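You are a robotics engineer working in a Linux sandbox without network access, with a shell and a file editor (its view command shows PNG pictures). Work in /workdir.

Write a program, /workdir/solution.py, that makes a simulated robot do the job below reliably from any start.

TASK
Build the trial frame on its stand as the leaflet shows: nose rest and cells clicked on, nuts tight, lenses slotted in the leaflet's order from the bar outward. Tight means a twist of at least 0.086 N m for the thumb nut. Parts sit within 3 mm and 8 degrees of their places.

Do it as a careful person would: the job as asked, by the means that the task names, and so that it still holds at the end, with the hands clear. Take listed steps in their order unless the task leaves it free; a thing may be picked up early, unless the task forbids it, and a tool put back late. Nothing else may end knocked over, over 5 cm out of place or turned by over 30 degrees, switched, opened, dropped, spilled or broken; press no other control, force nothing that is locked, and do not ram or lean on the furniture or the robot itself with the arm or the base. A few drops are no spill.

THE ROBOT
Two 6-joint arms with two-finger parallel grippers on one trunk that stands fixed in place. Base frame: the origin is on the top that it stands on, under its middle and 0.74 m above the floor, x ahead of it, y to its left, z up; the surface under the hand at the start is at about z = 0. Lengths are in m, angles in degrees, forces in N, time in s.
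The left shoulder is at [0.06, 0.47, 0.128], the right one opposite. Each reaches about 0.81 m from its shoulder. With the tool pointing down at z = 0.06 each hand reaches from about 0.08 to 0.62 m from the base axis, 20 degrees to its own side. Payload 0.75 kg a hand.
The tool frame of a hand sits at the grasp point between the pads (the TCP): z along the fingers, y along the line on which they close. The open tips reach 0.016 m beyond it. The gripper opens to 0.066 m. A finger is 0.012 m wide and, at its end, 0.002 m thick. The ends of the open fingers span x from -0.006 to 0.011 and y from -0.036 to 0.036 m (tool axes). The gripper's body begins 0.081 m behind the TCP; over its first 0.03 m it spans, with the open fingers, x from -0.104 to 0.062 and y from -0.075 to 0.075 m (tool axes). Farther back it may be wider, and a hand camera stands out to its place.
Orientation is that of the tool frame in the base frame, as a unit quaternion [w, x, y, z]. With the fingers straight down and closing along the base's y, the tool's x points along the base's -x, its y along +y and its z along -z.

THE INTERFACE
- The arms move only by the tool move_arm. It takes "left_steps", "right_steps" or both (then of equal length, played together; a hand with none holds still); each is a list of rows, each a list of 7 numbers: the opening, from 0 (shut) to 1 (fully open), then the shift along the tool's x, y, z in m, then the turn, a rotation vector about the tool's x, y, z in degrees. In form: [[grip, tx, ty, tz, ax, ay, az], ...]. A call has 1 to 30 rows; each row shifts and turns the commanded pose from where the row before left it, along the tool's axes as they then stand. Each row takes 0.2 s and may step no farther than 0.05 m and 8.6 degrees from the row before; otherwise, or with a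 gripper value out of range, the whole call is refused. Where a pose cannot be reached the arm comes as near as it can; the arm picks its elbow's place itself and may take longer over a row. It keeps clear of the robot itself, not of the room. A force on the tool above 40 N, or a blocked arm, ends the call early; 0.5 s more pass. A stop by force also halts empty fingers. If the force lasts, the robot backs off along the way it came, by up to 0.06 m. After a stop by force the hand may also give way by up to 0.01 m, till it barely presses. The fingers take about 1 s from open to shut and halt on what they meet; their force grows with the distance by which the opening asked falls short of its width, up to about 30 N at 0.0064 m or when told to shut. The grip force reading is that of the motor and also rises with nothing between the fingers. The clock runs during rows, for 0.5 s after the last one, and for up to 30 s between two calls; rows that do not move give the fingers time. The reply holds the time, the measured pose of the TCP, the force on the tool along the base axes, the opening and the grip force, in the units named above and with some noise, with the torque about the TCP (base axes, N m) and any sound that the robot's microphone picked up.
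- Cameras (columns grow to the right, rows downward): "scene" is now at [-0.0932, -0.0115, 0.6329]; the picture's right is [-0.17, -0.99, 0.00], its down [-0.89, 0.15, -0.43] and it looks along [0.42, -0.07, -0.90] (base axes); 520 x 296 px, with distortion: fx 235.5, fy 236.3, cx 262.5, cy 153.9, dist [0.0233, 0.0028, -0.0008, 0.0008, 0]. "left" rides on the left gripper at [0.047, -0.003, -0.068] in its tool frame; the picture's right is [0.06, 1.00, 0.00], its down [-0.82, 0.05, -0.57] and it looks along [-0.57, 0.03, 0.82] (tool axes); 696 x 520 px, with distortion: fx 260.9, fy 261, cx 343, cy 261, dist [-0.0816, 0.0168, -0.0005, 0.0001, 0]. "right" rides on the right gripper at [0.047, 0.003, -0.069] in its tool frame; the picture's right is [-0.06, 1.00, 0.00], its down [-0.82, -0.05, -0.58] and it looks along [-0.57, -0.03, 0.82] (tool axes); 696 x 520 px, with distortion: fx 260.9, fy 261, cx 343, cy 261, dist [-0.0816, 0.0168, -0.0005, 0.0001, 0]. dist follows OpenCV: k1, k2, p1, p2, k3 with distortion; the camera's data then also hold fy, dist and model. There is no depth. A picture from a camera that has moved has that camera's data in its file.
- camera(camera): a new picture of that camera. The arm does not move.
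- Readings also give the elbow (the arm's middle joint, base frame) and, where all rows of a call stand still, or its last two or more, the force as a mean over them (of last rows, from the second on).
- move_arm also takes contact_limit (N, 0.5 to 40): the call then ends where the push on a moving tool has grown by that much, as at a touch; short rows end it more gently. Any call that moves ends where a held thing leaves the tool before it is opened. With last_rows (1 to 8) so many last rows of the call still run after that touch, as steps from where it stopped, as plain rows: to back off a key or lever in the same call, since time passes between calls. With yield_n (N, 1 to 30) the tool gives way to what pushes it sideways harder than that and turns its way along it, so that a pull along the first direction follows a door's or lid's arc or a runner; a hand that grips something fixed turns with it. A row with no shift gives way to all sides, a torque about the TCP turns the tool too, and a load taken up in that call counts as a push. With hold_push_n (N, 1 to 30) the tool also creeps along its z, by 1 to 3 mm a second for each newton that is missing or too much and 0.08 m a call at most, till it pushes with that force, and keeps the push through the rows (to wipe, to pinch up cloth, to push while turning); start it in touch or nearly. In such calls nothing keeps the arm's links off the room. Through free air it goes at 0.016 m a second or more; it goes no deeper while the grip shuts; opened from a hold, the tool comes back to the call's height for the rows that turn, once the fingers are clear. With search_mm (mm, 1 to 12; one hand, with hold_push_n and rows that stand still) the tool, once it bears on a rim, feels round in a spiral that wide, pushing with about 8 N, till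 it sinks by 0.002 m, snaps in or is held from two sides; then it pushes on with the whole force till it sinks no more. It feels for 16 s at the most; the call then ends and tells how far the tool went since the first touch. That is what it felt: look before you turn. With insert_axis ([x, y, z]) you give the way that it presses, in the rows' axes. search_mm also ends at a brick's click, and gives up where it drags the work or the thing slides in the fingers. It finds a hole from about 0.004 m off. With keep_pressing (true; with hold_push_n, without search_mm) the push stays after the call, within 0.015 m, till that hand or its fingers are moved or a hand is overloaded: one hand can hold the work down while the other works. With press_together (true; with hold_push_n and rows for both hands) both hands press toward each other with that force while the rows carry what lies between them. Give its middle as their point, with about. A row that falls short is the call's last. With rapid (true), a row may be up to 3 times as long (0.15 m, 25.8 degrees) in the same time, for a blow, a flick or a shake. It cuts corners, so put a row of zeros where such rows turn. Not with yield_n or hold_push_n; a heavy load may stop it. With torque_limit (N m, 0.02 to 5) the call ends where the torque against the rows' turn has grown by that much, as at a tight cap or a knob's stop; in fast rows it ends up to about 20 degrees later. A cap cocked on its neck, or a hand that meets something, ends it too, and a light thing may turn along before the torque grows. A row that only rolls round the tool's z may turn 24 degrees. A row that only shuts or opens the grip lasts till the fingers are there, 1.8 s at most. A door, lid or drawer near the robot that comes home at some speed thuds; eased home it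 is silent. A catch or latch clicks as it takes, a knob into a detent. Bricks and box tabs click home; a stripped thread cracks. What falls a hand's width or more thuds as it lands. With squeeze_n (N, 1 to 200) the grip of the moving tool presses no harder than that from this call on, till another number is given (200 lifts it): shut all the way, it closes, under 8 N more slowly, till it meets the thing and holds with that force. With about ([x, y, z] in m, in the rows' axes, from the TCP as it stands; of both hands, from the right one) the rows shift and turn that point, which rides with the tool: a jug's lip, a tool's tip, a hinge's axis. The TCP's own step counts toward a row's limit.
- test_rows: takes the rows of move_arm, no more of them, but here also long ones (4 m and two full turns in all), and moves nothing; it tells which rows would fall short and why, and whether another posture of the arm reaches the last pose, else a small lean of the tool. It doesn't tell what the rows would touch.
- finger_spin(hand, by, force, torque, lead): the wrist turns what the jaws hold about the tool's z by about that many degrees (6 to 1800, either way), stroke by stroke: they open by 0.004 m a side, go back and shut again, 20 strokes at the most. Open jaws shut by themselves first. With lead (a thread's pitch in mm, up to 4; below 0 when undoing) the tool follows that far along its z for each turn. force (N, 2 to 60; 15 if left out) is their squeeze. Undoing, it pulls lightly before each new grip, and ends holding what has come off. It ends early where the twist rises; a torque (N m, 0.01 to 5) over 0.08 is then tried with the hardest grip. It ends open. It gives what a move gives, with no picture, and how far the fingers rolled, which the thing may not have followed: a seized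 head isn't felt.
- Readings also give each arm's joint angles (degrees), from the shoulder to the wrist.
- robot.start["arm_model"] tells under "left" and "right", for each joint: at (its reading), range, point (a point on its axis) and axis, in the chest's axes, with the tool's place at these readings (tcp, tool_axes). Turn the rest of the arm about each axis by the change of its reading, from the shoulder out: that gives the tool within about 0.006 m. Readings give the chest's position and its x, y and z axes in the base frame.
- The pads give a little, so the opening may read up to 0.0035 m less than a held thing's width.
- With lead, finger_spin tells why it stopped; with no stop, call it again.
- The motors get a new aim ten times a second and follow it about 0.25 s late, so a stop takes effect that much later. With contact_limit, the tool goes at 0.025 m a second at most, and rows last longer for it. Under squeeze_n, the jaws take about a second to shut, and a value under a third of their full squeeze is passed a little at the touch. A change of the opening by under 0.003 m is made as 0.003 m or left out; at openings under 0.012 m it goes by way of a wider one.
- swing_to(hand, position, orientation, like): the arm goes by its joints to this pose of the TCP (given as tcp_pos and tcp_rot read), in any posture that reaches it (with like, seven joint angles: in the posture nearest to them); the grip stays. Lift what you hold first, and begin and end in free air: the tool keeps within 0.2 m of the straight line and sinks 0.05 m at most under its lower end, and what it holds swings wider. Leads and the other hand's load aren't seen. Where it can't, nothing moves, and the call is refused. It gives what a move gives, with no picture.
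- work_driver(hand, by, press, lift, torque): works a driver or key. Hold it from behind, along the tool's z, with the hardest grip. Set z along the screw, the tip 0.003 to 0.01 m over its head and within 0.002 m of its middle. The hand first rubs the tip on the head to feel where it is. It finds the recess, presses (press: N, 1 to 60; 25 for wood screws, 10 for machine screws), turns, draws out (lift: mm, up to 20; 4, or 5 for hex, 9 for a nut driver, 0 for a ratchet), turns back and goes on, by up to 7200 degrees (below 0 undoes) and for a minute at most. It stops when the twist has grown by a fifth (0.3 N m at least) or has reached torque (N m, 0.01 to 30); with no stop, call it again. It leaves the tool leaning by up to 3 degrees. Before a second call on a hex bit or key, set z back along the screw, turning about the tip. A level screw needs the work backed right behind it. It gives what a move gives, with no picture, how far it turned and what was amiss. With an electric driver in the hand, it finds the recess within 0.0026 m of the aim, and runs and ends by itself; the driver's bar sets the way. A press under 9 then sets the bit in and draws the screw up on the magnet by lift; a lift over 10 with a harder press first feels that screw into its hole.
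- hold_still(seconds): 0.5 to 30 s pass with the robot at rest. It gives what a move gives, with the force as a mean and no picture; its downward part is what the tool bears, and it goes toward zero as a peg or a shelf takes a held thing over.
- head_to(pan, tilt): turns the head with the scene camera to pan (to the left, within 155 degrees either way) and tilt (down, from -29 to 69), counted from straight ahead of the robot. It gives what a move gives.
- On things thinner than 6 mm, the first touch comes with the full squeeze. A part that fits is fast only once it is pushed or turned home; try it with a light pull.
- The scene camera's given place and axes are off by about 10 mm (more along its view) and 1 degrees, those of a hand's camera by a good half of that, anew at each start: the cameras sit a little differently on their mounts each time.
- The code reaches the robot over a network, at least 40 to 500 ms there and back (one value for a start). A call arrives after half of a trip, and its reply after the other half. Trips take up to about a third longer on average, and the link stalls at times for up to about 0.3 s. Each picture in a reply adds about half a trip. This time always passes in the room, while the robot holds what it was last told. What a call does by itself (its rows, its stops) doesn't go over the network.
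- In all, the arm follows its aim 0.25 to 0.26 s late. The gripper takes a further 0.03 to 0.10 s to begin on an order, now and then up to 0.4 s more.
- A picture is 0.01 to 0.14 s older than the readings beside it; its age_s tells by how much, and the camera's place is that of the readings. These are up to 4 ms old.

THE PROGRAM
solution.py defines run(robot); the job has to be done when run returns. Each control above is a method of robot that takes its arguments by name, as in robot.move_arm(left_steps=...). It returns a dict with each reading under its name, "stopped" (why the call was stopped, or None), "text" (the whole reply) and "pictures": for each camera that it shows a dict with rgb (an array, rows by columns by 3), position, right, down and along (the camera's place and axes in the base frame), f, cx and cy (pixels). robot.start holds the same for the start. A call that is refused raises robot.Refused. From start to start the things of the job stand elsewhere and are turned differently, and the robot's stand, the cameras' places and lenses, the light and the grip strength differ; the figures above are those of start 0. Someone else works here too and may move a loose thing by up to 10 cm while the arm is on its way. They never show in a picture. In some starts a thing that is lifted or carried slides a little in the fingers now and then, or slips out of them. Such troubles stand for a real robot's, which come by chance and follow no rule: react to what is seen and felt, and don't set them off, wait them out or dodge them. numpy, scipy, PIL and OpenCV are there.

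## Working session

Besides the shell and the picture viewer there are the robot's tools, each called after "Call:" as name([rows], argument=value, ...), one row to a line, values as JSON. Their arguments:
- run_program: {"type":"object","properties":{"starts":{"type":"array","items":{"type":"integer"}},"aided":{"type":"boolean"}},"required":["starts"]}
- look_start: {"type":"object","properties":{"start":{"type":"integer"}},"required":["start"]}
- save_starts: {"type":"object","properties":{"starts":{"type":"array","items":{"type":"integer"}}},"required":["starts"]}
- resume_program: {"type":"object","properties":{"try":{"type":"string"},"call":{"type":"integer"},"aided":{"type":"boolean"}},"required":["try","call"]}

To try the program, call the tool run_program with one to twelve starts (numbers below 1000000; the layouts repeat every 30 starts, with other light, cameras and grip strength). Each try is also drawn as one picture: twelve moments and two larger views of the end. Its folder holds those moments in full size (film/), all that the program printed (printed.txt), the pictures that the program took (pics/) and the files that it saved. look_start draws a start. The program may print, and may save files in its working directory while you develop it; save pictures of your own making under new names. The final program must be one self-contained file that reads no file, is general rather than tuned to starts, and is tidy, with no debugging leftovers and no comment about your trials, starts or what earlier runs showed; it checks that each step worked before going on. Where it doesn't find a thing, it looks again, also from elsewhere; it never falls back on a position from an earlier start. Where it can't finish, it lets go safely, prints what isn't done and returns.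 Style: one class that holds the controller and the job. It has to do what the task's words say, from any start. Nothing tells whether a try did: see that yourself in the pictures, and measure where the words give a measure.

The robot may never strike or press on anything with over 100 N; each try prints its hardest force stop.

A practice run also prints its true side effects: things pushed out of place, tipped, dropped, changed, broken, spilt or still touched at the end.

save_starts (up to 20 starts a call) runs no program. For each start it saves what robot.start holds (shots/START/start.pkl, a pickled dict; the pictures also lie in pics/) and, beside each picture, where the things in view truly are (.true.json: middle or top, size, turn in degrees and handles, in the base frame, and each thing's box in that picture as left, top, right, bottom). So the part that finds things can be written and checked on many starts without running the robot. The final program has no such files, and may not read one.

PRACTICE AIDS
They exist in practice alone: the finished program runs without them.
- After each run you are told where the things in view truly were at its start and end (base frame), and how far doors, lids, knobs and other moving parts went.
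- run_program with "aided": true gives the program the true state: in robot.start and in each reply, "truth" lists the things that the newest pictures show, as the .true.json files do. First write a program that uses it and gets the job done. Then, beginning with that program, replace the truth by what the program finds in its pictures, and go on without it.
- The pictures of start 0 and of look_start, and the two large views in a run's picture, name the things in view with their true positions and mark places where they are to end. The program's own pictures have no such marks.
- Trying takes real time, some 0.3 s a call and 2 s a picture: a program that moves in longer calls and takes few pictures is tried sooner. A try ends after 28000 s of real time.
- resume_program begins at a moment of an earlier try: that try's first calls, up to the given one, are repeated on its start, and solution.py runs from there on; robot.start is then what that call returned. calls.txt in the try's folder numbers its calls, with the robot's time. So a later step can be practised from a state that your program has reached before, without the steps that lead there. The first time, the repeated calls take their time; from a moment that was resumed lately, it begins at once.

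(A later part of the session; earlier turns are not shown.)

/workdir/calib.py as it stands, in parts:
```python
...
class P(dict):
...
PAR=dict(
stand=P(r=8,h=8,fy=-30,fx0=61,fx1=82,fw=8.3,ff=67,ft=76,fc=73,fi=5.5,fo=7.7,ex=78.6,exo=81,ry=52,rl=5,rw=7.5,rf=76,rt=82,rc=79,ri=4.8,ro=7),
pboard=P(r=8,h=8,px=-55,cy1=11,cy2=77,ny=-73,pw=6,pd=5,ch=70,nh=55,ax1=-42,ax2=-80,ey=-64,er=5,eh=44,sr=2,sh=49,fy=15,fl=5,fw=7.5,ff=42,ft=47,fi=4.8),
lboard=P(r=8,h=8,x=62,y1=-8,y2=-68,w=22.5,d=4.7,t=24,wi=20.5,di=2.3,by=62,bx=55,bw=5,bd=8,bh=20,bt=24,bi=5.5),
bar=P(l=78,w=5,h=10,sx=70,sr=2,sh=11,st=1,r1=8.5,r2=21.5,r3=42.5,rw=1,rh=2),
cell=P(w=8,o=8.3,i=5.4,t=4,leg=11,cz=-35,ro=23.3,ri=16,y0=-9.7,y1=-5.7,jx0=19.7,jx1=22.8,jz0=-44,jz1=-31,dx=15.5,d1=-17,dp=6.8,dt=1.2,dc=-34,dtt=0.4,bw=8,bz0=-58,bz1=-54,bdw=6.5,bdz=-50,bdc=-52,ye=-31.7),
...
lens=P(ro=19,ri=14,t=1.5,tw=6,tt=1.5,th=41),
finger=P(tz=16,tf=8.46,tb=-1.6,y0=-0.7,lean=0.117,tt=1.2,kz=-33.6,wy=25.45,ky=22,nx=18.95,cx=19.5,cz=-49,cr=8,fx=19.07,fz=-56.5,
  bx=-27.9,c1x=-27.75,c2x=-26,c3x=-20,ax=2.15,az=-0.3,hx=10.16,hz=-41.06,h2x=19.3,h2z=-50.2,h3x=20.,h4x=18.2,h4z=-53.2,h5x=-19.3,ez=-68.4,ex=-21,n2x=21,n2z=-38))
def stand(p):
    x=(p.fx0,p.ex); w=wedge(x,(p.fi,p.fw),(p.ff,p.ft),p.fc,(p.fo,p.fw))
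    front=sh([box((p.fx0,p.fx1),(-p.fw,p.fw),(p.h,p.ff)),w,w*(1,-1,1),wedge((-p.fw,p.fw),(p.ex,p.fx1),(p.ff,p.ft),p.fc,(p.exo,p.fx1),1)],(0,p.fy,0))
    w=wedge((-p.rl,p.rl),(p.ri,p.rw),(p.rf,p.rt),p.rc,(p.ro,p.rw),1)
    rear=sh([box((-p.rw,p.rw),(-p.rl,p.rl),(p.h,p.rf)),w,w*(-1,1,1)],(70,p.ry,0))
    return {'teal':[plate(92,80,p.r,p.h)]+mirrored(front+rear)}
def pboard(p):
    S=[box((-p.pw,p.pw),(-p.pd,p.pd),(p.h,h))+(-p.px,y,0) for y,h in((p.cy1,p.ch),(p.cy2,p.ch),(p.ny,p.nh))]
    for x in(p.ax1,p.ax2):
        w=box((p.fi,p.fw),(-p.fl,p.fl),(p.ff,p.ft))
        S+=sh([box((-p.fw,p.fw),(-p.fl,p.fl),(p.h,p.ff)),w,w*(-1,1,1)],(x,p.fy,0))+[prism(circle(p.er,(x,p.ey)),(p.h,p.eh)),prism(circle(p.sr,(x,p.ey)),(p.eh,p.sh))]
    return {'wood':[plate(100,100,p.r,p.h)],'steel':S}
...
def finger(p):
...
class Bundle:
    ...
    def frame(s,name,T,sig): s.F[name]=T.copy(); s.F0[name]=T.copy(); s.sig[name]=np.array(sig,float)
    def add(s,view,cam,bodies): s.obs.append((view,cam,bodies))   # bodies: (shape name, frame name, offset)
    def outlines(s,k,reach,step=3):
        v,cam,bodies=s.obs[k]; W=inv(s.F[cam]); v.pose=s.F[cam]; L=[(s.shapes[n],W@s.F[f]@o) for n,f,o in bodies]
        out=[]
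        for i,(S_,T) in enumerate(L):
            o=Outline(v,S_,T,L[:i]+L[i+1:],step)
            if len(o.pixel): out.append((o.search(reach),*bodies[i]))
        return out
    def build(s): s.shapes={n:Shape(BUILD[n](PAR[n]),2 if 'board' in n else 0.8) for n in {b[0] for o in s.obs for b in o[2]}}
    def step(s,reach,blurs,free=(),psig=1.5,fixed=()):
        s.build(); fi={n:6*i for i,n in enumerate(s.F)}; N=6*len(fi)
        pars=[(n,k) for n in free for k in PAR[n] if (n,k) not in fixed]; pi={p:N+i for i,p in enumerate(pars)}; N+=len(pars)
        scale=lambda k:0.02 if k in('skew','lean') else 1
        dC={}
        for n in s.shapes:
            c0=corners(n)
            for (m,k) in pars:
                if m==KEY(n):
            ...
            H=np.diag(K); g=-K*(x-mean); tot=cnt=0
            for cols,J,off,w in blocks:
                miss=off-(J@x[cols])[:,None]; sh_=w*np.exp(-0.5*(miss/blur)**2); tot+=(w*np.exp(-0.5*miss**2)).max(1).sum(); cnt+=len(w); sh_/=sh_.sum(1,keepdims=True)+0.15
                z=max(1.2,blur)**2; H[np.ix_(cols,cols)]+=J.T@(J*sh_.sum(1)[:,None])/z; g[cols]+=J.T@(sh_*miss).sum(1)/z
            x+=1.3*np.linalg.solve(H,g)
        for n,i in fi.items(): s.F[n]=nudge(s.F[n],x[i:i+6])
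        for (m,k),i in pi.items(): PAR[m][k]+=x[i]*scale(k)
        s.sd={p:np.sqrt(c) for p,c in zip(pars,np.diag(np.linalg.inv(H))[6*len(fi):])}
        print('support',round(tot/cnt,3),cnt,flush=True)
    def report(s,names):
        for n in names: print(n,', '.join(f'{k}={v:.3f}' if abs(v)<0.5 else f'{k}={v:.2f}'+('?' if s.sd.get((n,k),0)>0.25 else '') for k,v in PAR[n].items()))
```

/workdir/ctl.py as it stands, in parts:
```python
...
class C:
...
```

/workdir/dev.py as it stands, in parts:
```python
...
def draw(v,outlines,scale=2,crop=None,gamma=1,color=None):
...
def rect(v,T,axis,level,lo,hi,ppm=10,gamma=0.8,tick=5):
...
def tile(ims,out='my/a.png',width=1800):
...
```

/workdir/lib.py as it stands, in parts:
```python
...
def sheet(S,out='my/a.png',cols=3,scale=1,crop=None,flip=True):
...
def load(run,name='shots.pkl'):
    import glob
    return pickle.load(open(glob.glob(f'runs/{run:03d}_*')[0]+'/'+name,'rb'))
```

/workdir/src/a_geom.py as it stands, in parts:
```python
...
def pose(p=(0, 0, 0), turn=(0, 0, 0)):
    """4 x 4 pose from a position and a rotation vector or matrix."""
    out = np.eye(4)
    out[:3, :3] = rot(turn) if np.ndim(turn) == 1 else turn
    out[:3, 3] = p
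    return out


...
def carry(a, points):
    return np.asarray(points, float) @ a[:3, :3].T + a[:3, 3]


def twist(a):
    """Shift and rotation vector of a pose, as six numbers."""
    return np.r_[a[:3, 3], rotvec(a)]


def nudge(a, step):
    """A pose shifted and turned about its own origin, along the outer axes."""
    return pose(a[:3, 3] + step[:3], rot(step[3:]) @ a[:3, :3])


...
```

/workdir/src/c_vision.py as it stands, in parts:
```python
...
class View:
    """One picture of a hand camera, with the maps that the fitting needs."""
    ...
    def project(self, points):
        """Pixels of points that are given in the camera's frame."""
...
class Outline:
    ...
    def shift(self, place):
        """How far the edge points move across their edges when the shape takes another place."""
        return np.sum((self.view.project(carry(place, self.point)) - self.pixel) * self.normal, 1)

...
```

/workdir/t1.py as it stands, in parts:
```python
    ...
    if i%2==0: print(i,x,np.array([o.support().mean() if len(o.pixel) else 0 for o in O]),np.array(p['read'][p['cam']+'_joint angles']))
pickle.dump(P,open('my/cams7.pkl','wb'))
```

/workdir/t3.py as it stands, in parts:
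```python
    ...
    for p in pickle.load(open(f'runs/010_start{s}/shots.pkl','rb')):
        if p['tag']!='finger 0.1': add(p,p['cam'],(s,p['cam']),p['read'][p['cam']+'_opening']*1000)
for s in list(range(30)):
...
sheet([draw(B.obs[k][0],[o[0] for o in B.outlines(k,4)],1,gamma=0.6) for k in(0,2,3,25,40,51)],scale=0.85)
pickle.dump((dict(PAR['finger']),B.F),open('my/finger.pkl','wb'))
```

View /workdir/my/a.png

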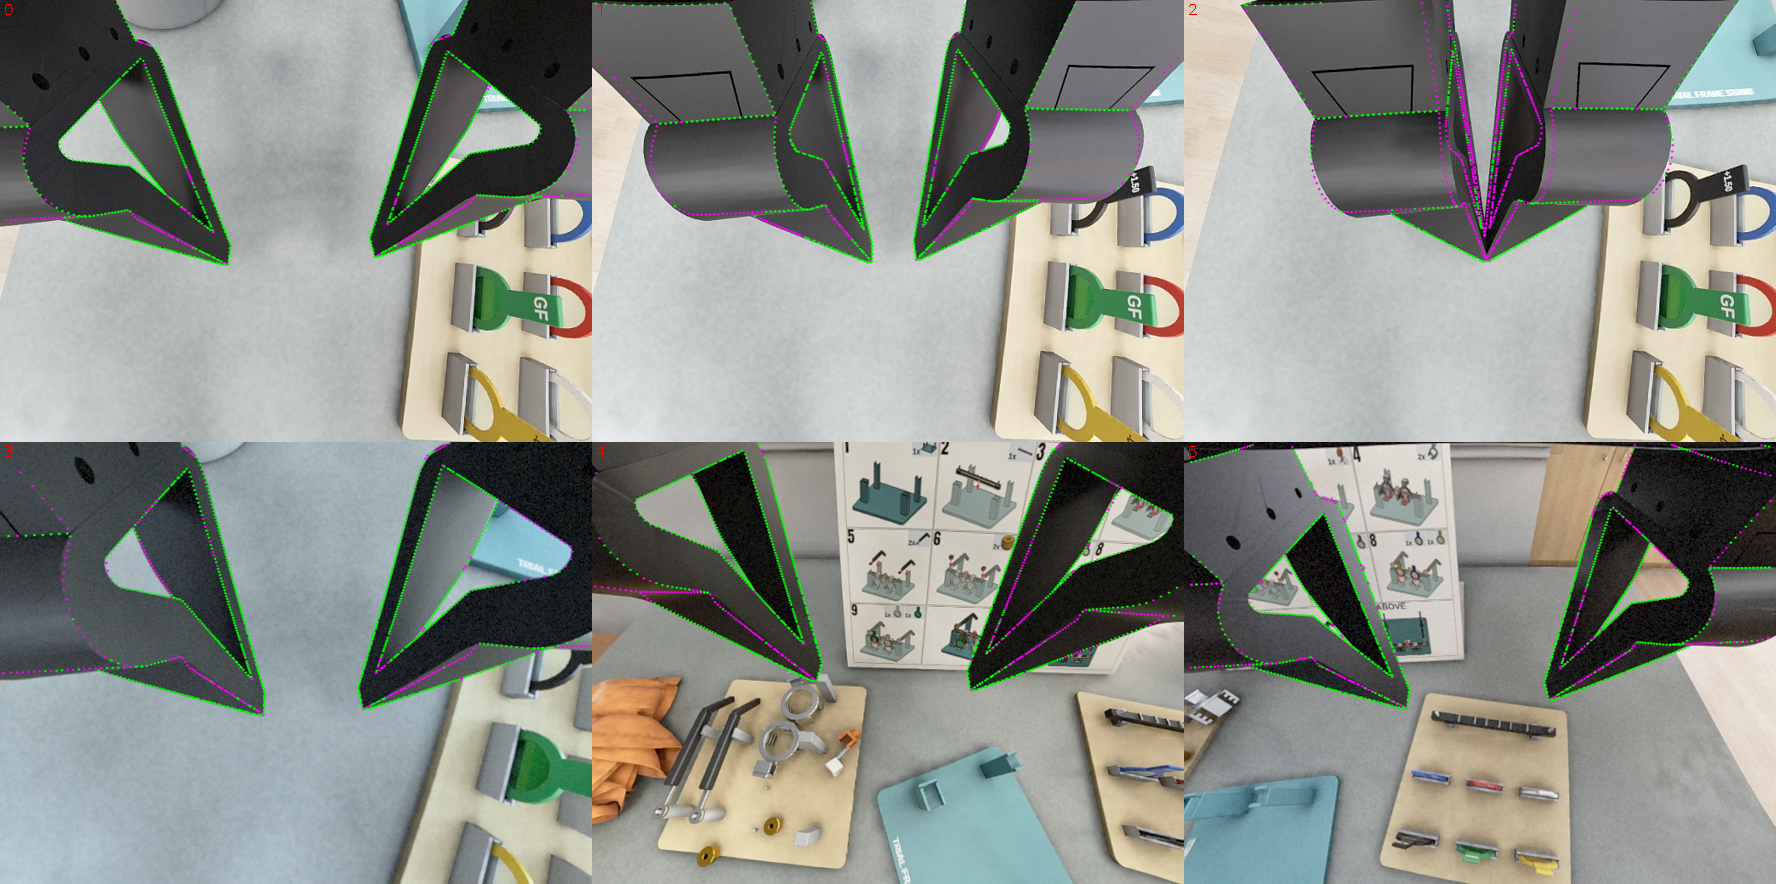

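```bash
cd /workdir && python - <<'E'
from calib import *
PAR_f,F=pickle.load(open('my/finger.pkl','rb'))
s=open('calib.py').read()
a=s.index('finger=P(tz'); b=s.index('def stand(p)')
s=s[:a]+'finger=P('+','.join(f'{k}={v:.3f}' for k,v in PAR_f.items())+'))\n'+s[b:]
open('calib.py','w').write(s)
S=load(7); C=pickle.load(open('my/cams7.pkl','rb')); print(type(C),len(C), list(C.keys())[:70] if isinstance(C,dict) else '')
for t in S[3]['truth']: print({k:(np.round(np.array(v)*1000,1).tolist() if k in('centre','size','top') else v) for k,v in t.items() if k!='box'})
print([ (i,p['cam'][0],p['tag']) for i,p in enumerate(S)])
S=load(9); print([ (i,p['cam'][0],p['tag']) for i,p in enumerate(S)][:39])
for t in S[3]['truth']+S[30]['truth']: print(t['name'],np.round(np.array(t['centre'])*1000,1),np.round(np.array(t['size'])*1000,1),t.get('yaw'),t.get('tilt'))
E
```

```text
<class 'list'> 62 
{'name': 'trial frame stand', 'centre': [291.0, 31.0, 41.0], 'size': [184.0, 160.0, 82.0], 'yaw': 91.0, 'tilt': 0, 'foot_top_z': [0.0, 0.082]}
{'name': 'bridge bar', 'centre': [401.0, -195.0, 32.0], 'size': [156.0, 10.0, 23.0], 'yaw': -85.0, 'tilt': 0, 'foot_top_z': [0.02, 0.043]}
{'name': 'side arm', 'centre': [338.0, 341.0, 33.0], 'size': [13.0, 140.0, 39.0], 'yaw': -92.0, 'tilt': 0, 'foot_top_z': [0.014, 0.053]}
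{'name': 'side arm', 'centre': [337.0, 303.0, 33.0], 'size': [13.0, 140.0, 39.0], 'yaw': -92.0, 'tilt': 0, 'foot_top_z': [0.014, 0.053]}
{'name': 'minus sphere lens', 'centre': [331.0, -199.0, 38.0], 'size': [38.0, 3.0, 60.0], 'yaw': -85.0, 'tilt': 4, 'foot_top_z': [0.007, 0.069]}
{'name': 'plus sphere lens', 'centre': [266.0, -142.0, 38.0], 'size': [38.0, 3.0, 60.0], 'yaw': -85.0, 'tilt': 4, 'foot_top_z': [0.007, 0.069]}
{'name': 'minus cylinder lens', 'centre': [276.0, -265.0, 38.0], 'size': [38.0, 3.0, 60.0], 'yaw': -85.0, 'tilt': 4, 'foot_top_z': [0.007, 0.069]}
{'name': 'plus cylinder lens', 'centre': [325.0, -137.0, 38.0], 'size': [38.0, 3.0, 60.0], 'yaw': -85.0, 'tilt': 4, 'foot_top_z': [0.007, 0.069]}
{'name': 'filter lens', 'centre': [271.0, -204.0, 38.0], 'size': [38.0, 3.0, 60.0], 'yaw': -85.0, 'tilt': 4, 'foot_top_z': [0.007, 0.069]}
{'name': 'prism lens', 'centre': [336.0, -260.0, 38.0], 'size': [38.0, 3.0, 60.0], 'yaw': -85.0, 'tilt': 4, 'foot_top_z': [0.007, 0.069]}
{'name': 'nose rest', 'centre': [267.0, 197.0, 40.0], 'size': [22.0, 28.0, 53.0], 'yaw': -92.0, 'tilt': 1, 'foot_top_z': [0.013, 0.066]}
{'name': 'lens cell', 'centre': [401.0, 203.0, 42.0], 'size': [47.0, 40.0, 64.0], 'yaw': -92.0, 'tilt': 1, 'foot_top_z': [0.01, 0.074]}
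{'name': 'thumb nut', 'centre': [298.0, 270.0, 14.0], 'size': [16.0, 16.0, 12.0], 'yaw': -52.0, 'tilt': 0, 'foot_top_z': [0.008, 0.02]}
{'name': 'lens cell', 'centre': [335.0, 206.0, 42.0], 'size': [47.0, 40.0, 64.0], 'yaw': -92.0, 'tilt': 1, 'foot_top_z': [0.01, 0.074]}
{'name': 'thumb nut', 'centre': [370.0, 270.0, 14.0], 'size': [16.0, 16.0, 12.0], 'yaw': 1.0, 'tilt': 0, 'foot_top_z': [0.008, 0.02]}
{'name': 'frame parts board', 'centre': [336.0, 261.0, 35.0], 'size': [200.0, 200.0, 70.0], 'yaw': -92.0, 'tilt': 0, 'foot_top_z': [0.0, 0.07]}
[(0, 'l', 'over'), (1, 'l', 'cell -44 55'), (2, 'l', 'cell -94 55'), (3, 'l', 'cell -144 55'), (4, 'l', 'cell -194 55'), (5, 'l', 'nose -203 55'), (6, 'l', 'nose -153 55'), (7, 'l', 'nose -103 55'), (8, 'l', 'nose -53 55'), (9, 'l', 'nose -3 55'), (10, 'l', 'nose 47 55'), (11, 'l', 'nose 97 55'), (12, 'l', 'cell 106 55'), (13, 'l', 'cell 56 55'), (14, 'l', 'cell 6 55'), (15, 'l', 'cell 2 30'), (16, 'l', 'cell -48 30'), (17, 'l', 'cell -98 30'), (18, 'l', 'cell -98 85'), (19, 'l', 'cell -48 85'), (20, 'l', 'cell -8 85'), (21, 'l', 'arm 6 55'), (22, 'l', 'arm -44 55'), (23, 'l', 'arm -94 55'), (24, 'l', 'arm -144 55'), (25, 'l', 'arm -137 55'), (26, 'l', 'arm -87 55'), (27, 'l', 'arm -37 55'), (28, 'l', 'arm 13 55'), (29, 'l', 'arm 63 55'), (30, 'l', 'arm 113 55'), (31, 'l', 'stand 28 55'), (32, 'l', 'stand -17 55'), (33, 'l', 'stand -62 55'), (34, 'l', 'stand -107 55'), (35, 'l', 'stand -152 55'), (36, 'l', 'post -152 55'), (37, 'l', 'post -102 55'), (38, 'l', 'post -52 55'), (39, 'l', 'post -2 55'), (40, 'l', 'post 48 55'), (41, 'l', 'post 98 55'), (42, 'l', 'post 88 55'), (43, 'l', 'post 13 55'), (44, 'l', 'post -62 55'), (45, 'l', 'post -137 55'), (46, 'r', 'over'), (47, 'r', 'bar -1 55'), (48, 'r', 'bar -51 55'), (49, 'r', 'bar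 -91 55'), (50, 'r', 'bar -85 55'), (51, 'r', 'bar -35 55'), (52, 'r', 'bar 5 55'), (53, 'r', 'bar 55 55'), (54, 'r', 'bar 105 55'), (55, 'r', 'lens 148 55'), (56, 'r', 'lens 98 55'), (57, 'r', 'lens 48 55'), (58, 'r', 'lens -2 55'), (59, 'r', 'lens -52 55'), (60, 'r', 'lens 2 30'), (61, 'r', 'lens 52 30')]
[(0, 'r', 'over'), (1, 'r', 'bar -85 55'), (2, 'r', 'bar -35 55'), (3, 'r', 'bar 5 55'), (4, 'r', 'bar 55 55'), (5, 'r', 'bar 105 55'), (6, 'r', 'bar 155 55'), (7, 'r', 'bar 149 55'), (8, 'r', 'bar 89 55'), (9, 'r', 'bar -1 55'), (10, 'r', 'bar -81 55'), (11, 'r', 'bar -81 80'), (12, 'r', 'bar -1 80'), (13, 'r', 'bar -8 55'), (14, 'r', 'bar 62 55'), (15, 'r', 'bar 152 55'), (16, 'r', 'lens 191 55'), (17, 'r', 'lens 141 55'), (18, 'r', 'lens 91 55'), (19, 'r', 'lens 41 55'), (20, 'r', 'lens 1 55'), (21, 'r', 'lens -49 55'), (22, 'r', 'lens -99 55'), (23, 'r', 'lens 1 25'), (24, 'r', 'lens 51 25'), (25, 'r', 'lens 101 25'), (26, 'r', 'over'), (27, 'r', 'post 209 55'), (28, 'r', 'post 159 55'), (29, 'r', 'post 109 55'), (30, 'r', 'post 59 55'), (31, 'r', 'post 9 55'), (32, 'r', 'post -41 55'), (33, 'r', 'post -91 55'), (34, 'r', 'post -83 55'), (35, 'r', 'post -8 55'), (36, 'r', 'post 67 55'), (37, 'r', 'post 142 55'), (38, 'r', 'post 217 55')]
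trial frame stand [291.  31.  41.] [184. 160.  82.] 91.0 0
bridge bar [ 400. -195.   32.] [156.  10.  23.] -85.0 0
side arm [338. 341.  33.] [ 13. 140.  39.] -92.0 0
side arm [337. 303.  33.] [ 13. 140.  39.] -92.0 0
minus sphere lens [ 331. -199.   38.] [38.  3. 60.] -85.0 4
plus sphere lens [ 266. -142.   38.] [38.  3. 60.] -85.0 4
minus cylinder lens [ 276. -265.   38.] [38.  3. 60.] -85.0 4
plus cylinder lens [ 325. -137.   38.] [38.  3. 60.] -85.0 4
filter lens [ 271. -204.   38.] [38.  3. 60.] -85.0 4
prism lens [ 336. -260.   38.] [38.  3. 60.] -85.0 4
nose rest [267. 197.  40.] [22. 28. 53.] -92.0 1
lens cell [401. 203.  42.] [47. 40. 64.] -92.0 1
thumb nut [298. 270.  14.] [16. 16. 12.] -52.0 0
lens cell [335. 206.  42.] [47. 40. 64.] -92.0 1
thumb nut [370. 270.  14.] [16. 16. 12.] 1.0 0
trial lens board [ 339. -200.   12.] [200. 200.  24.] -85.0 0
trial frame stand [291.  31.  41.] [184. 160.  82.] 91.0 0
bridge bar [ 400. -195.   32.] [156.  10.  23.] -85.0 0
side arm [338. 341.  33.] [ 13. 140.  39.] -92.0 0
side arm [337. 303.  33.] [ 13. 140.  39.] -92.0 0
minus sphere lens [ 331. -199.   38.] [38.  3. 60.] -85.0 4
plus sphere lens [ 266. -142.   38.] [38.  3. 60.] -85.0 4
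minus cylinder lens [ 276. -265.   38.] [38.  3. 60.] -85.0 4
plus cylinder lens [ 325. -137.   38.] [38.  3. 60.] -85.0 4
filter lens [ 271. -204.   38.] [38.  3. 60.] -85.0 4
prism lens [ 336. -260.   38.] [38.  3. 60.] -85.0 4
nose rest [267. 197.  40.] [22. 28. 53.] -92.0 1
lens cell [401. 203.  42.] [47. 40. 64.] -92.0 1
thumb nut [298. 270.  14.] [16. 16. 12.] -52.0 0
lens cell [335. 206.  42.] [47. 40. 64.] -92.0 1
thumb nut [370. 270.  14.] [16. 16. 12.] 1.0 0
trial lens board [ 339. -200.   12.] [200. 200.  24.] -85.0 0
```

```bash
cd /workdir && cat >> dev.py <<'E'
MOUNT={'left':pose((47.05,-2.82,-68.7),(-28.083,-26.428,83.64)),'right':pose((47.05,2.82,-68.7),(-26.85,-28.553,90.216))}
E
cat >> calib.py <<'E'
def fingers(op): return [('finger','tool',pose((0,op/2,0))),('finger2','tool',pose((0,-op/2,0)))]
def fit_mount(h,pics):
    B=Bundle(); B.frame('tool',np.eye(4),[1e-4]*6); B.frame('c',MOUNT[h],[5,4,7,.4,.4,.4])
    for p,op in pics:
        v=View(p); v.blind=np.zeros(v.grey.shape,np.float32); B.add(v,'c',fingers(op))
    B.build(); best=[]
    for start in itertools.product((-6,6),(0,),(-8,0,8,14)):
        B.F['c']=nudge(B.F0['c'],np.r_[start,0,0,0])
        for r in(40,20,8):
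            O=B.outlines(0,r,10); X=np.random.default_rng(0).normal(size=(600,3))*r/14; sc=0
            for o,n,f,off in O:
                J=np.stack([o.shift(inv(nudge(B.F['c'],e*0.01))@off)*100 for e in np.eye(6)[:3]],1); m=o.rim
                sc=sc+(o.weight[m,None]*np.exp(-0.5*((o.offset[m,None]-(J[m]@X.T)[...,None])/(r/7+1))**2)).max(2).sum(0)
            B.F['c']=nudge(B.F['c'],np.r_[X[np.argmax(sc)],0,0,0])
        best.append((sc.max(),B.F['c']))
    B.F['c']=max(best,key=lambda b:b[0])[1]
    for r in(10,5,3): B.step(r,np.geomspace(r/2.5,max(0.8,r/6),6),quiet=r>3)
    return B.F['c']
def finger_blind(v,mount,op):
    m=np.zeros(v.grey.shape,np.uint8)
    for s in finger(PAR['finger'])['steel']+[box((-21,19),(8,26),(-85,-68))]:
        for sg in(1,-1):
            q=(s+(0,op/2,0))*(1,sg,1); q=np.vstack([q*t+np.roll(q,k,0)*(1-t) for t in(0,.25,.5,.75) for k in(1,2,4)]); q=carry(inv(mount),q); q=q[q[:,2]>3]
            if len(q)>2: cv2.fillConvexPoly(m,cv2.convexHull(v.project(q).round().astype(np.int32)),1)
    v.blind=cv2.dilate(m,np.ones((7,7))).astype(np.float32)
E
sed -i "s/def step(s,reach,blurs,free=(),psig=1.5,fixed=()):/def step(s,reach,blurs,free=(),psig=1.5,fixed=(),quiet=False):/; s/        print('support'/        if not quiet: print('support'/; s/pboard=P(r=8,h=8,px=-55,/pboard=P(r=8,h=8,px=55,nx=66,/; s/+(-p.px,y,0) for y,h in((p.cy1,p.ch),(p.cy2,p.ch),(p.ny,p.nh))/+(x,y,0) for x,y,h in((p.px,p.cy1,p.ch),(p.px,p.cy2,p.ch),(p.nx,p.ny,p.nh))/" calib.py
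cat > t5.py <<'E'
from calib import *
S7,S9=load(7),load(9); M={}
for r,S in((7,S7),(9,S9)):
    for h in('left','right'):
        L=[p for p in S if p['cam']==h and 'grip' not in p['tag']]; L=L[::max(1,len(L)//8)]
        M[r,h]=fit_mount(h,[(p,p['read'][h+'_opening']*1000) for p in L if p['read'][h+'_opening']>0.005]); print(r,h,gap(M[r,h],MOUNT[h]))
pickle.dump(M,open('my/mounts.pkl','wb'))
C=pickle.load(open('my/cams7.pkl','rb'))
B=Bundle(); T=lambda x,y,a:pose((x,y,0),(0,0,a)); flat=[2,2,.01,.01,.01,1]; I=np.eye(4)
pb=T(336,261,-92); B.frame('pb',pb,flat)
parts=[('cell','c1',(55,11,70)),('cell','c2',(55,77,70)),('nose','n',(66,-73,55)),('arm','a1',(-42,-64,44)),('arm','a2',(-80,-64,44)),('nut','u1',(-7.7,-38.3,8)),('nut','u2',(-10.2,33.7,8))]
for n,f,p in parts: B.frame(f,pb@pose(p),[1,1,.3,1,1,1])
PB=[('pboard','pb',I)]+[(n,f,I) for n,f,p in parts]
for i in range(1,31):
    v=View(S7[i]); finger_blind(v,M[7,'left'],66); B.frame((7,i),C[i],[5,5,5,3,3,3]); B.add(v,(7,i),PB)
for r in(10,8,6,5): B.step(r,np.geomspace(r/2.5,max(0.8,r/6),6))
free=['pboard','cell','nose','arm','nut']
for r in(8,6,5,4,3,3): B.step(r,np.geomspace(r/2.5,max(0.8,r/6),6),free,fixed=[('pboard','h')])
B.report(free)
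for n,f,p in parts: print(f,twist(inv(B.F['pb'])@B.F[f]))
pickle.dump(({k:dict(v) for k,v in PAR.items()},B.F),open('my/pb.pkl','wb'))
B.build(); sheet([draw(B.obs[k-1][0],[o[0] for o in B.outlines(k-1,4,4)],3,(200,130,500,370),gamma=0.8) for k in(2,4,7,13)],cols=2)
E
time python t5.py
```

```text
support 0.673 9770
7 left [ 0.45 -2.4  -6.97 -0.14 -0.8  -0.86]
support 0.642 6296
7 right [-6.46 -2.42  9.95 -0.41 -0.41 -0.45]
support 0.592 4438
9 left [-6.18  2.06  4.56 -0.33 -0.19 -0.19]
support 0.698 8431
9 right [-0.07  2.22 -4.05 -0.12 -0.11  0.51]
support 0.487 50315
support 0.519 49934
support 0.529 49954
support 0.535 49757
support 0.6 49806
support 0.615 52075
support 0.628 54996
support 0.629 52996
support 0.626 53175
support 0.628 53051
pboard r=7.77, h=8.00, px=55.10, nx=67.00, cy1=12.09, cy2=78.32, ny=-72.15, pw=6.77, pd=4.71, ch=70.21, nh=54.63, ax1=-42.33, ax2=-80.40, ey=-65.21, er=6.08, eh=46.08, sr=2.85, sh=49.56, fy=15.05, fl=4.87, fw=7.90, ff=41.56?, ft=47.99, fi=5.92
cell w=7.81, o=8.32, i=5.51, t=3.43, leg=11.49, cz=-36.25, ro=23.41, ri=16.84, y0=-9.04, y1=-5.77, jx0=19.97, jx1=22.95, jz0=-45.74, jz1=-33.65, dx=15.45, d1=-15.89, dp=7.14, dt=0.87, dc=-31.67, dtt=0.080, bw=8.52, bz0=-57.67, bz1=-57.23, bdw=7.70, bdz=-51.61, bdc=-53.56?, ye=-31.49
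nose w=5.93, o=8.42, i=5.49, t=3.12, leg=11.28, kr=5.20, kh=11.19, sw=2.90, sy0=6.02, sy1=9.27, sz=-27.00?, py0=6.38, py1=19.67, pcx=5.83, pcz=-33.91, pl=7.18, pt=1.20, pa=29.81?
arm ro=6.41, ri=2.82, t=0.288, nw=2.31, b0=22.70, b1=99.09, bw=4.34, bz0=-2.36, bz1=6.66, hw=2.86, hy=115.87, hz=-12.42, hl=23.12, ht=3.89, ha=47.54
nut r=7.77, h=12.14, cr=5.38?, ch=3.04, ri=2.38
c1 [54.97 12.13 70.63  0.39 -0.24 -0.06]
c2 [55.04 78.46 70.58  0.2  -0.08  0.05]
n [ 66.01 -72.23  54.87  -0.73  -0.08   0.08]
a1 [-42.33 -65.25  45.69  -0.07  -0.36   0.  ]
a2 [-80.44 -65.22  45.56  -0.07  -0.57   0.07]
u1 [ -8.19 -38.24   7.99   0.39   0.38   0.29]
u2 [-11.17  33.09   7.94  -0.29   0.08   0.31]
real	0m21.988s
user	0m22.975s
sys	0m1.035s
```

View /workdir/my/a.png

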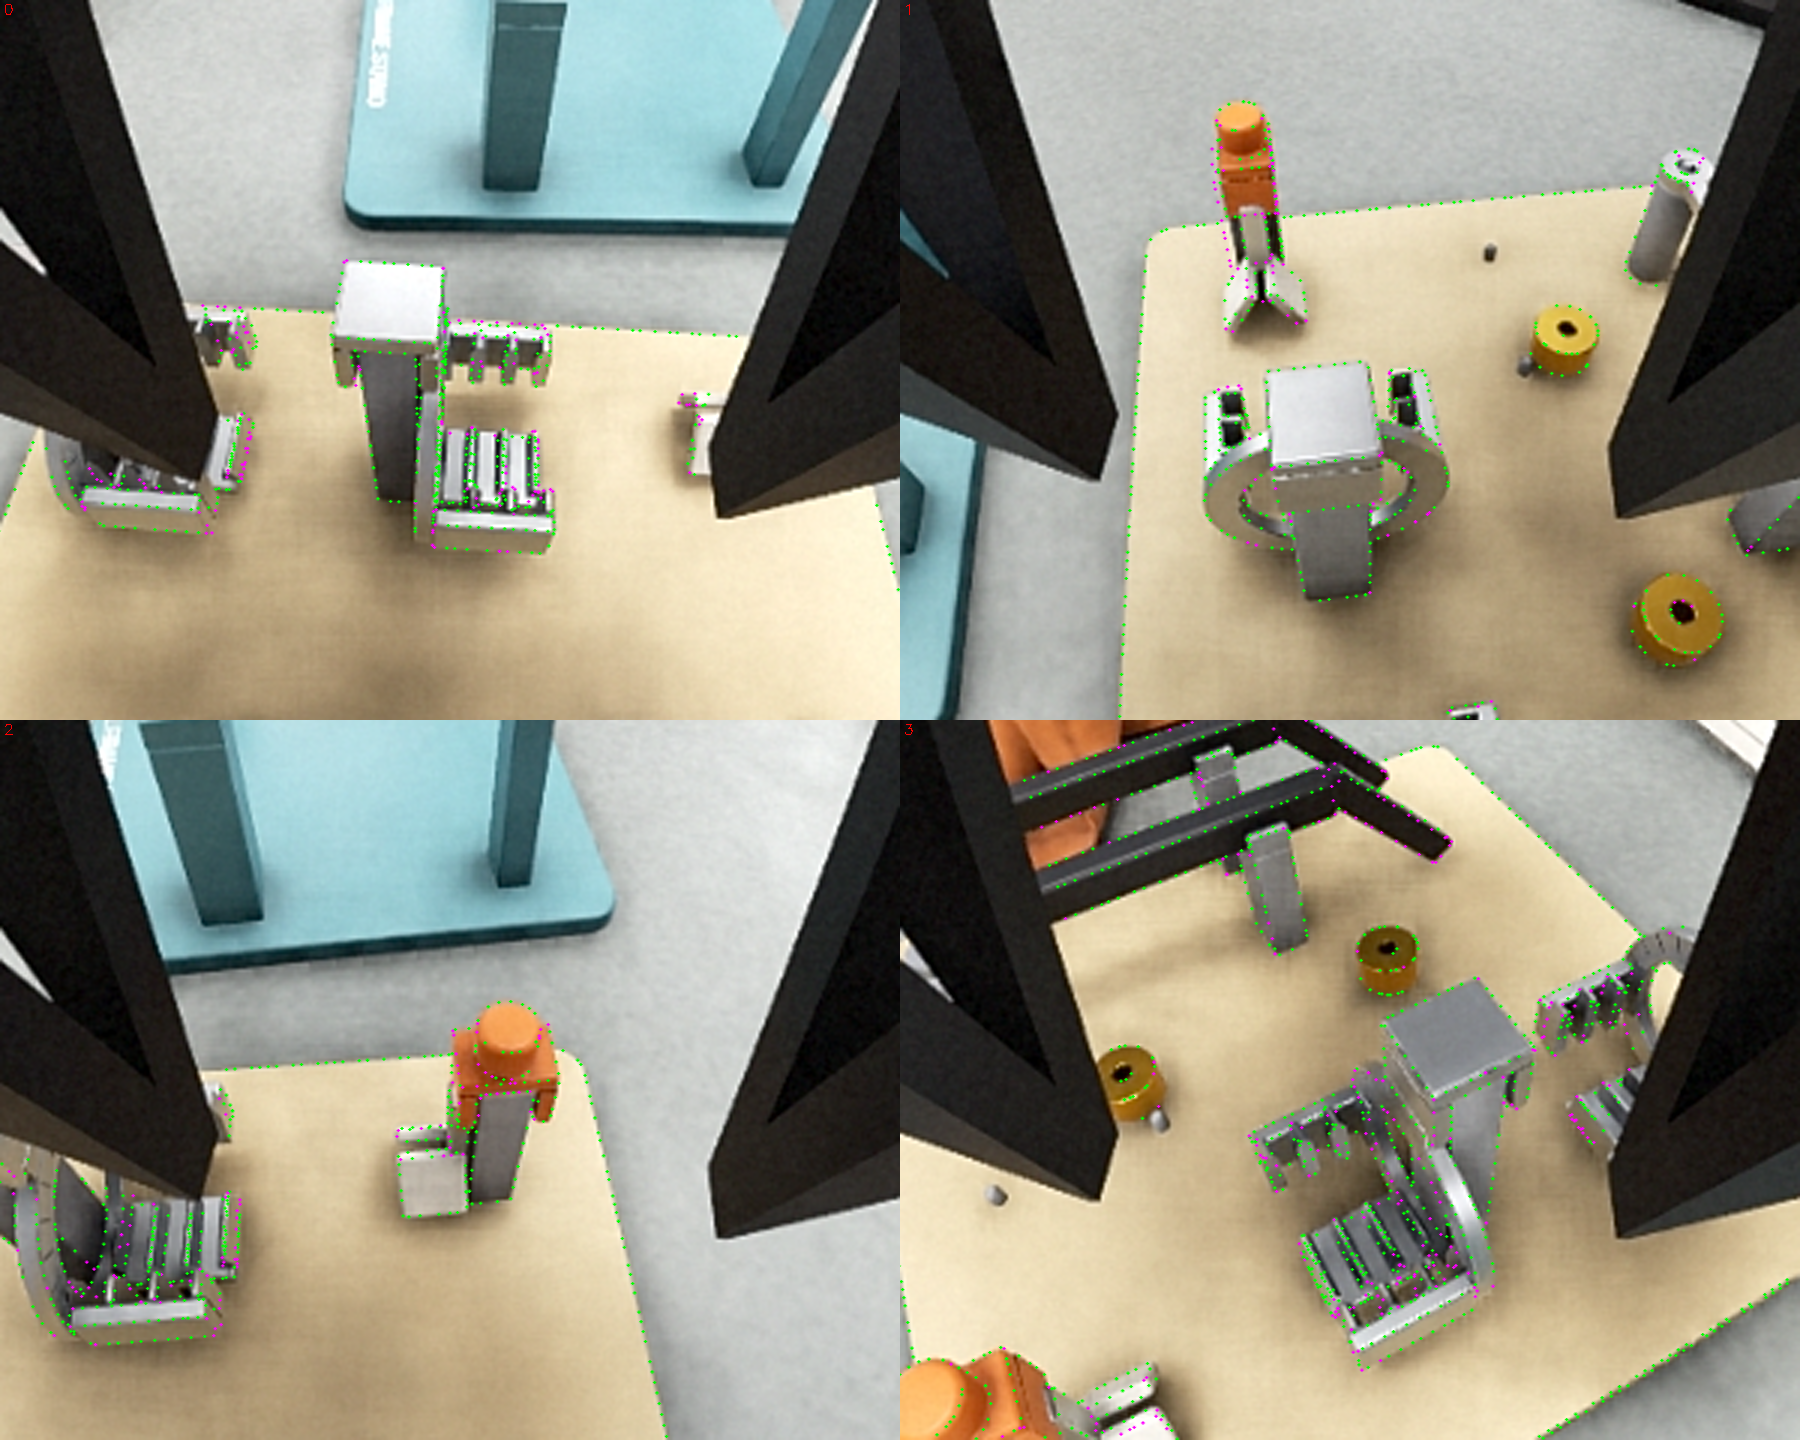

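```bash
cd /workdir && cat > t6.py <<'E'
from calib import *
PP,F=pickle.load(open('my/pb.pkl','rb')); S=load(7)
def V(i): v=View(S[i]); v.pose=F[7,i]; return v
for i in range(1,31): print(i,[carry(inv(F[f]),F[7,i][:3,3]).round().tolist() for f in ('c1','a1','n')])
ims=[rect(V(i),F['c1'],0,x,(-38,-62),(14,8),8) for i,x in((2,23),(2,-20),(17,23),(17,-20))]+[rect(V(i),F['c1'],1,-31.5,(-28,-62),(28,8),8) for i in(15,14)]+[rect(V(i),F['c1'],2,-32,(-28,-38),(28,12),8) for i in(18,19)]
tile(ims)
E
python t6.py
```

```text
1 [[-48.0, -62.0, 109.0], [50.0, 14.0, 133.0], [-59.0, 20.0, 124.0]]
2 [[-76.0, -11.0, 105.0], [22.0, 65.0, 129.0], [-87.0, 71.0, 121.0]]
3 [[-53.0, 44.0, 102.0], [45.0, 120.0, 127.0], [-64.0, 126.0, 120.0]]
4 [[1.0, 63.0, 101.0], [99.0, 139.0, 126.0], [-10.0, 145.0, 119.0]]
5 [[25.0, -5.0, 93.0], [123.0, 72.0, 117.0], [14.0, 78.0, 110.0]]
6 [[-31.0, -15.0, 95.0], [67.0, 62.0, 120.0], [-42.0, 67.0, 112.0]]
7 [[-62.0, -64.0, 99.0], [36.0, 13.0, 123.0], [-73.0, 19.0, 114.0]]
8 [[-44.0, -120.0, 101.0], [53.0, -44.0, 124.0], [-56.0, -38.0, 115.0]]
9 [[7.0, -144.0, 104.0], [105.0, -67.0, 128.0], [-4.0, -62.0, 118.0]]
10 [[60.0, -116.0, 103.0], [157.0, -40.0, 126.0], [48.0, -34.0, 118.0]]
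11 [[72.0, -59.0, 102.0], [170.0, 17.0, 125.0], [61.0, 23.0, 117.0]]
12 [[59.0, 18.0, 101.0], [157.0, 95.0, 126.0], [48.0, 100.0, 119.0]]
13 [[58.0, -37.0, 95.0], [156.0, 40.0, 119.0], [47.0, 46.0, 111.0]]
14 [[12.0, -75.0, 98.0], [110.0, 2.0, 122.0], [1.0, 8.0, 114.0]]
15 [[8.0, -145.0, 71.0], [106.0, -68.0, 94.0], [-3.0, -62.0, 85.0]]
16 [[-78.0, -121.0, 72.0], [19.0, -44.0, 96.0], [-89.0, -38.0, 86.0]]
17 [[-109.0, -39.0, 76.0], [-12.0, 38.0, 100.0], [-120.0, 44.0, 92.0]]
18 [[-13.0, -46.0, 120.0], [85.0, 30.0, 144.0], [-24.0, 36.0, 136.0]]
19 [[-5.0, -49.0, 121.0], [93.0, 27.0, 145.0], [-16.0, 33.0, 137.0]]
20 [[4.0, -45.0, 114.0], [102.0, 31.0, 138.0], [-7.0, 37.0, 130.0]]
21 [[-90.0, -108.0, 83.0], [7.0, -31.0, 106.0], [-101.0, -25.0, 97.0]]
22 [[-144.0, -97.0, 82.0], [-46.0, -21.0, 106.0], [-155.0, -15.0, 97.0]]
23 [[-171.0, -52.0, 84.0], [-74.0, 25.0, 109.0], [-182.0, 31.0, 100.0]]
24 [[-151.0, -2.0, 81.0], [-54.0, 75.0, 106.0], [-163.0, 81.0, 98.0]]
25 [[-158.0, 64.0, 81.0], [-60.0, 141.0, 107.0], [-169.0, 147.0, 99.0]]
26 [[-171.0, 15.0, 77.0], [-74.0, 92.0, 102.0], [-183.0, 98.0, 94.0]]
27 [[-141.0, -29.0, 81.0], [-44.0, 47.0, 105.0], [-153.0, 54.0, 97.0]]
28 [[-100.0, -28.0, 85.0], [-2.0, 48.0, 109.0], [-111.0, 54.0, 101.0]]
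29 [[-50.0, -1.0, 84.0], [48.0, 76.0, 109.0], [-61.0, 82.0, 101.0]]
30 [[-53.0, 53.0, 82.0], [44.0, 130.0, 107.0], [-64.0, 136.0, 100.0]]
```

View /workdir/my/a.png

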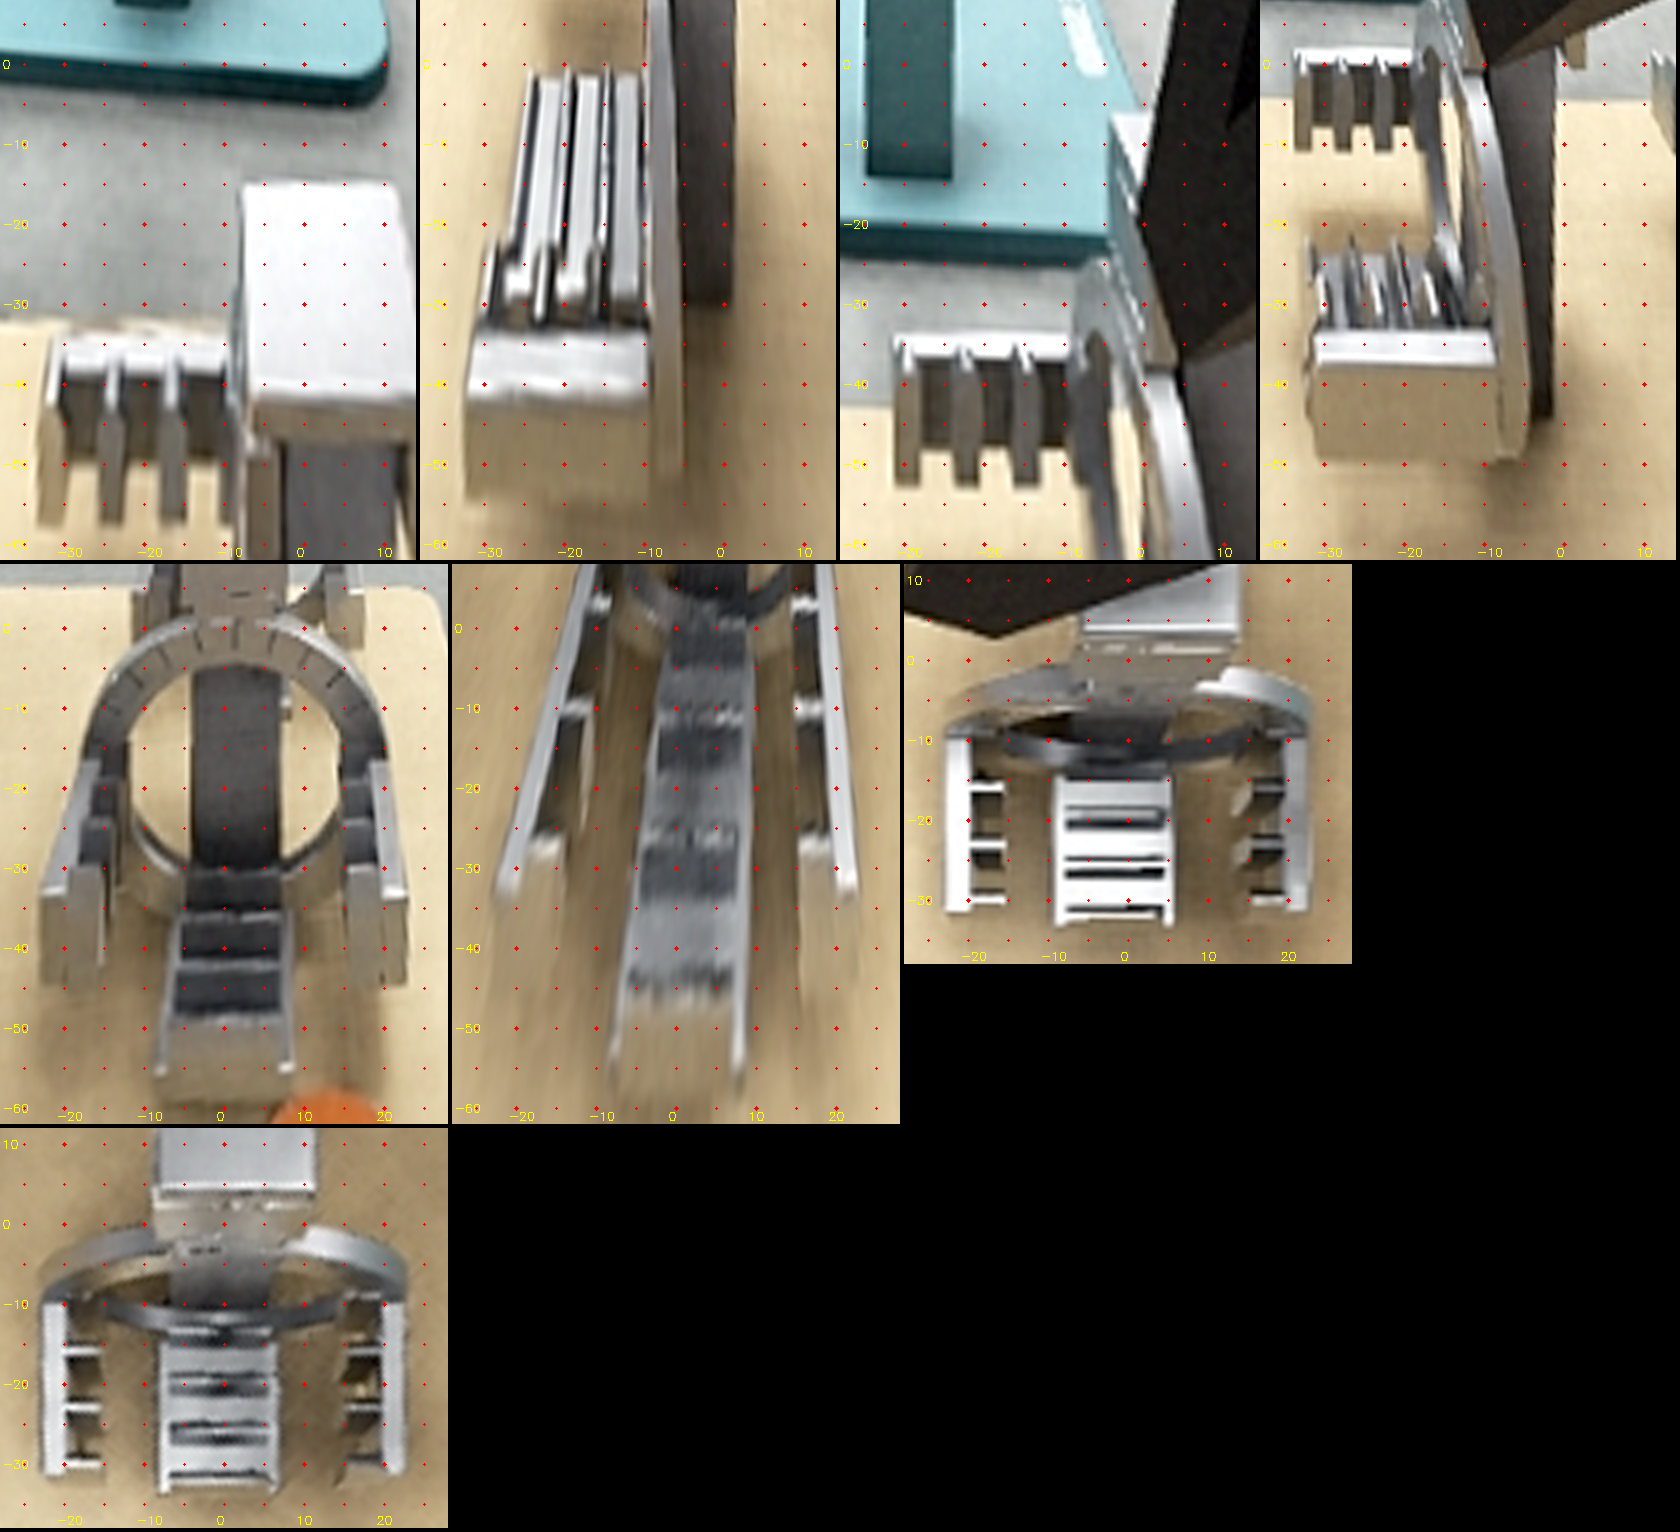

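```bash
cd /workdir && cat > t6.py <<'E'
from calib import *
PP,F=pickle.load(open('my/pb.pkl','rb')); S=load(7)
def V(i): v=View(S[i]); v.pose=F[7,i]; return v
A=F['pb']@pose((-42.33,-65.2,44)); A2=F['pb']@pose((-80.4,-65.2,44))
ims=[rect(V(i),A2,0,0,(-12,-12),(35,16),10) for i in(23,22)]+[rect(V(i),A,1,0,(-14,-12),(14,16),10) for i in(21,15)]+[rect(V(i),A,2,3,(-14,-10),(14,30),10) for i in(21,22)]+[rect(V(i),A2,0,0,(65,-35),(140,16),8) for i in(26,)]+[rect(V(i),F['n'],1,8,(-16,-48),(16,14),8) for i in(5,4)]+[rect(V(i),F['n'],0,0,(-12,-48),(24,14),8) for i in(7,11)]
tile(ims)
E
python t6.py
```

```text
(no output)
```

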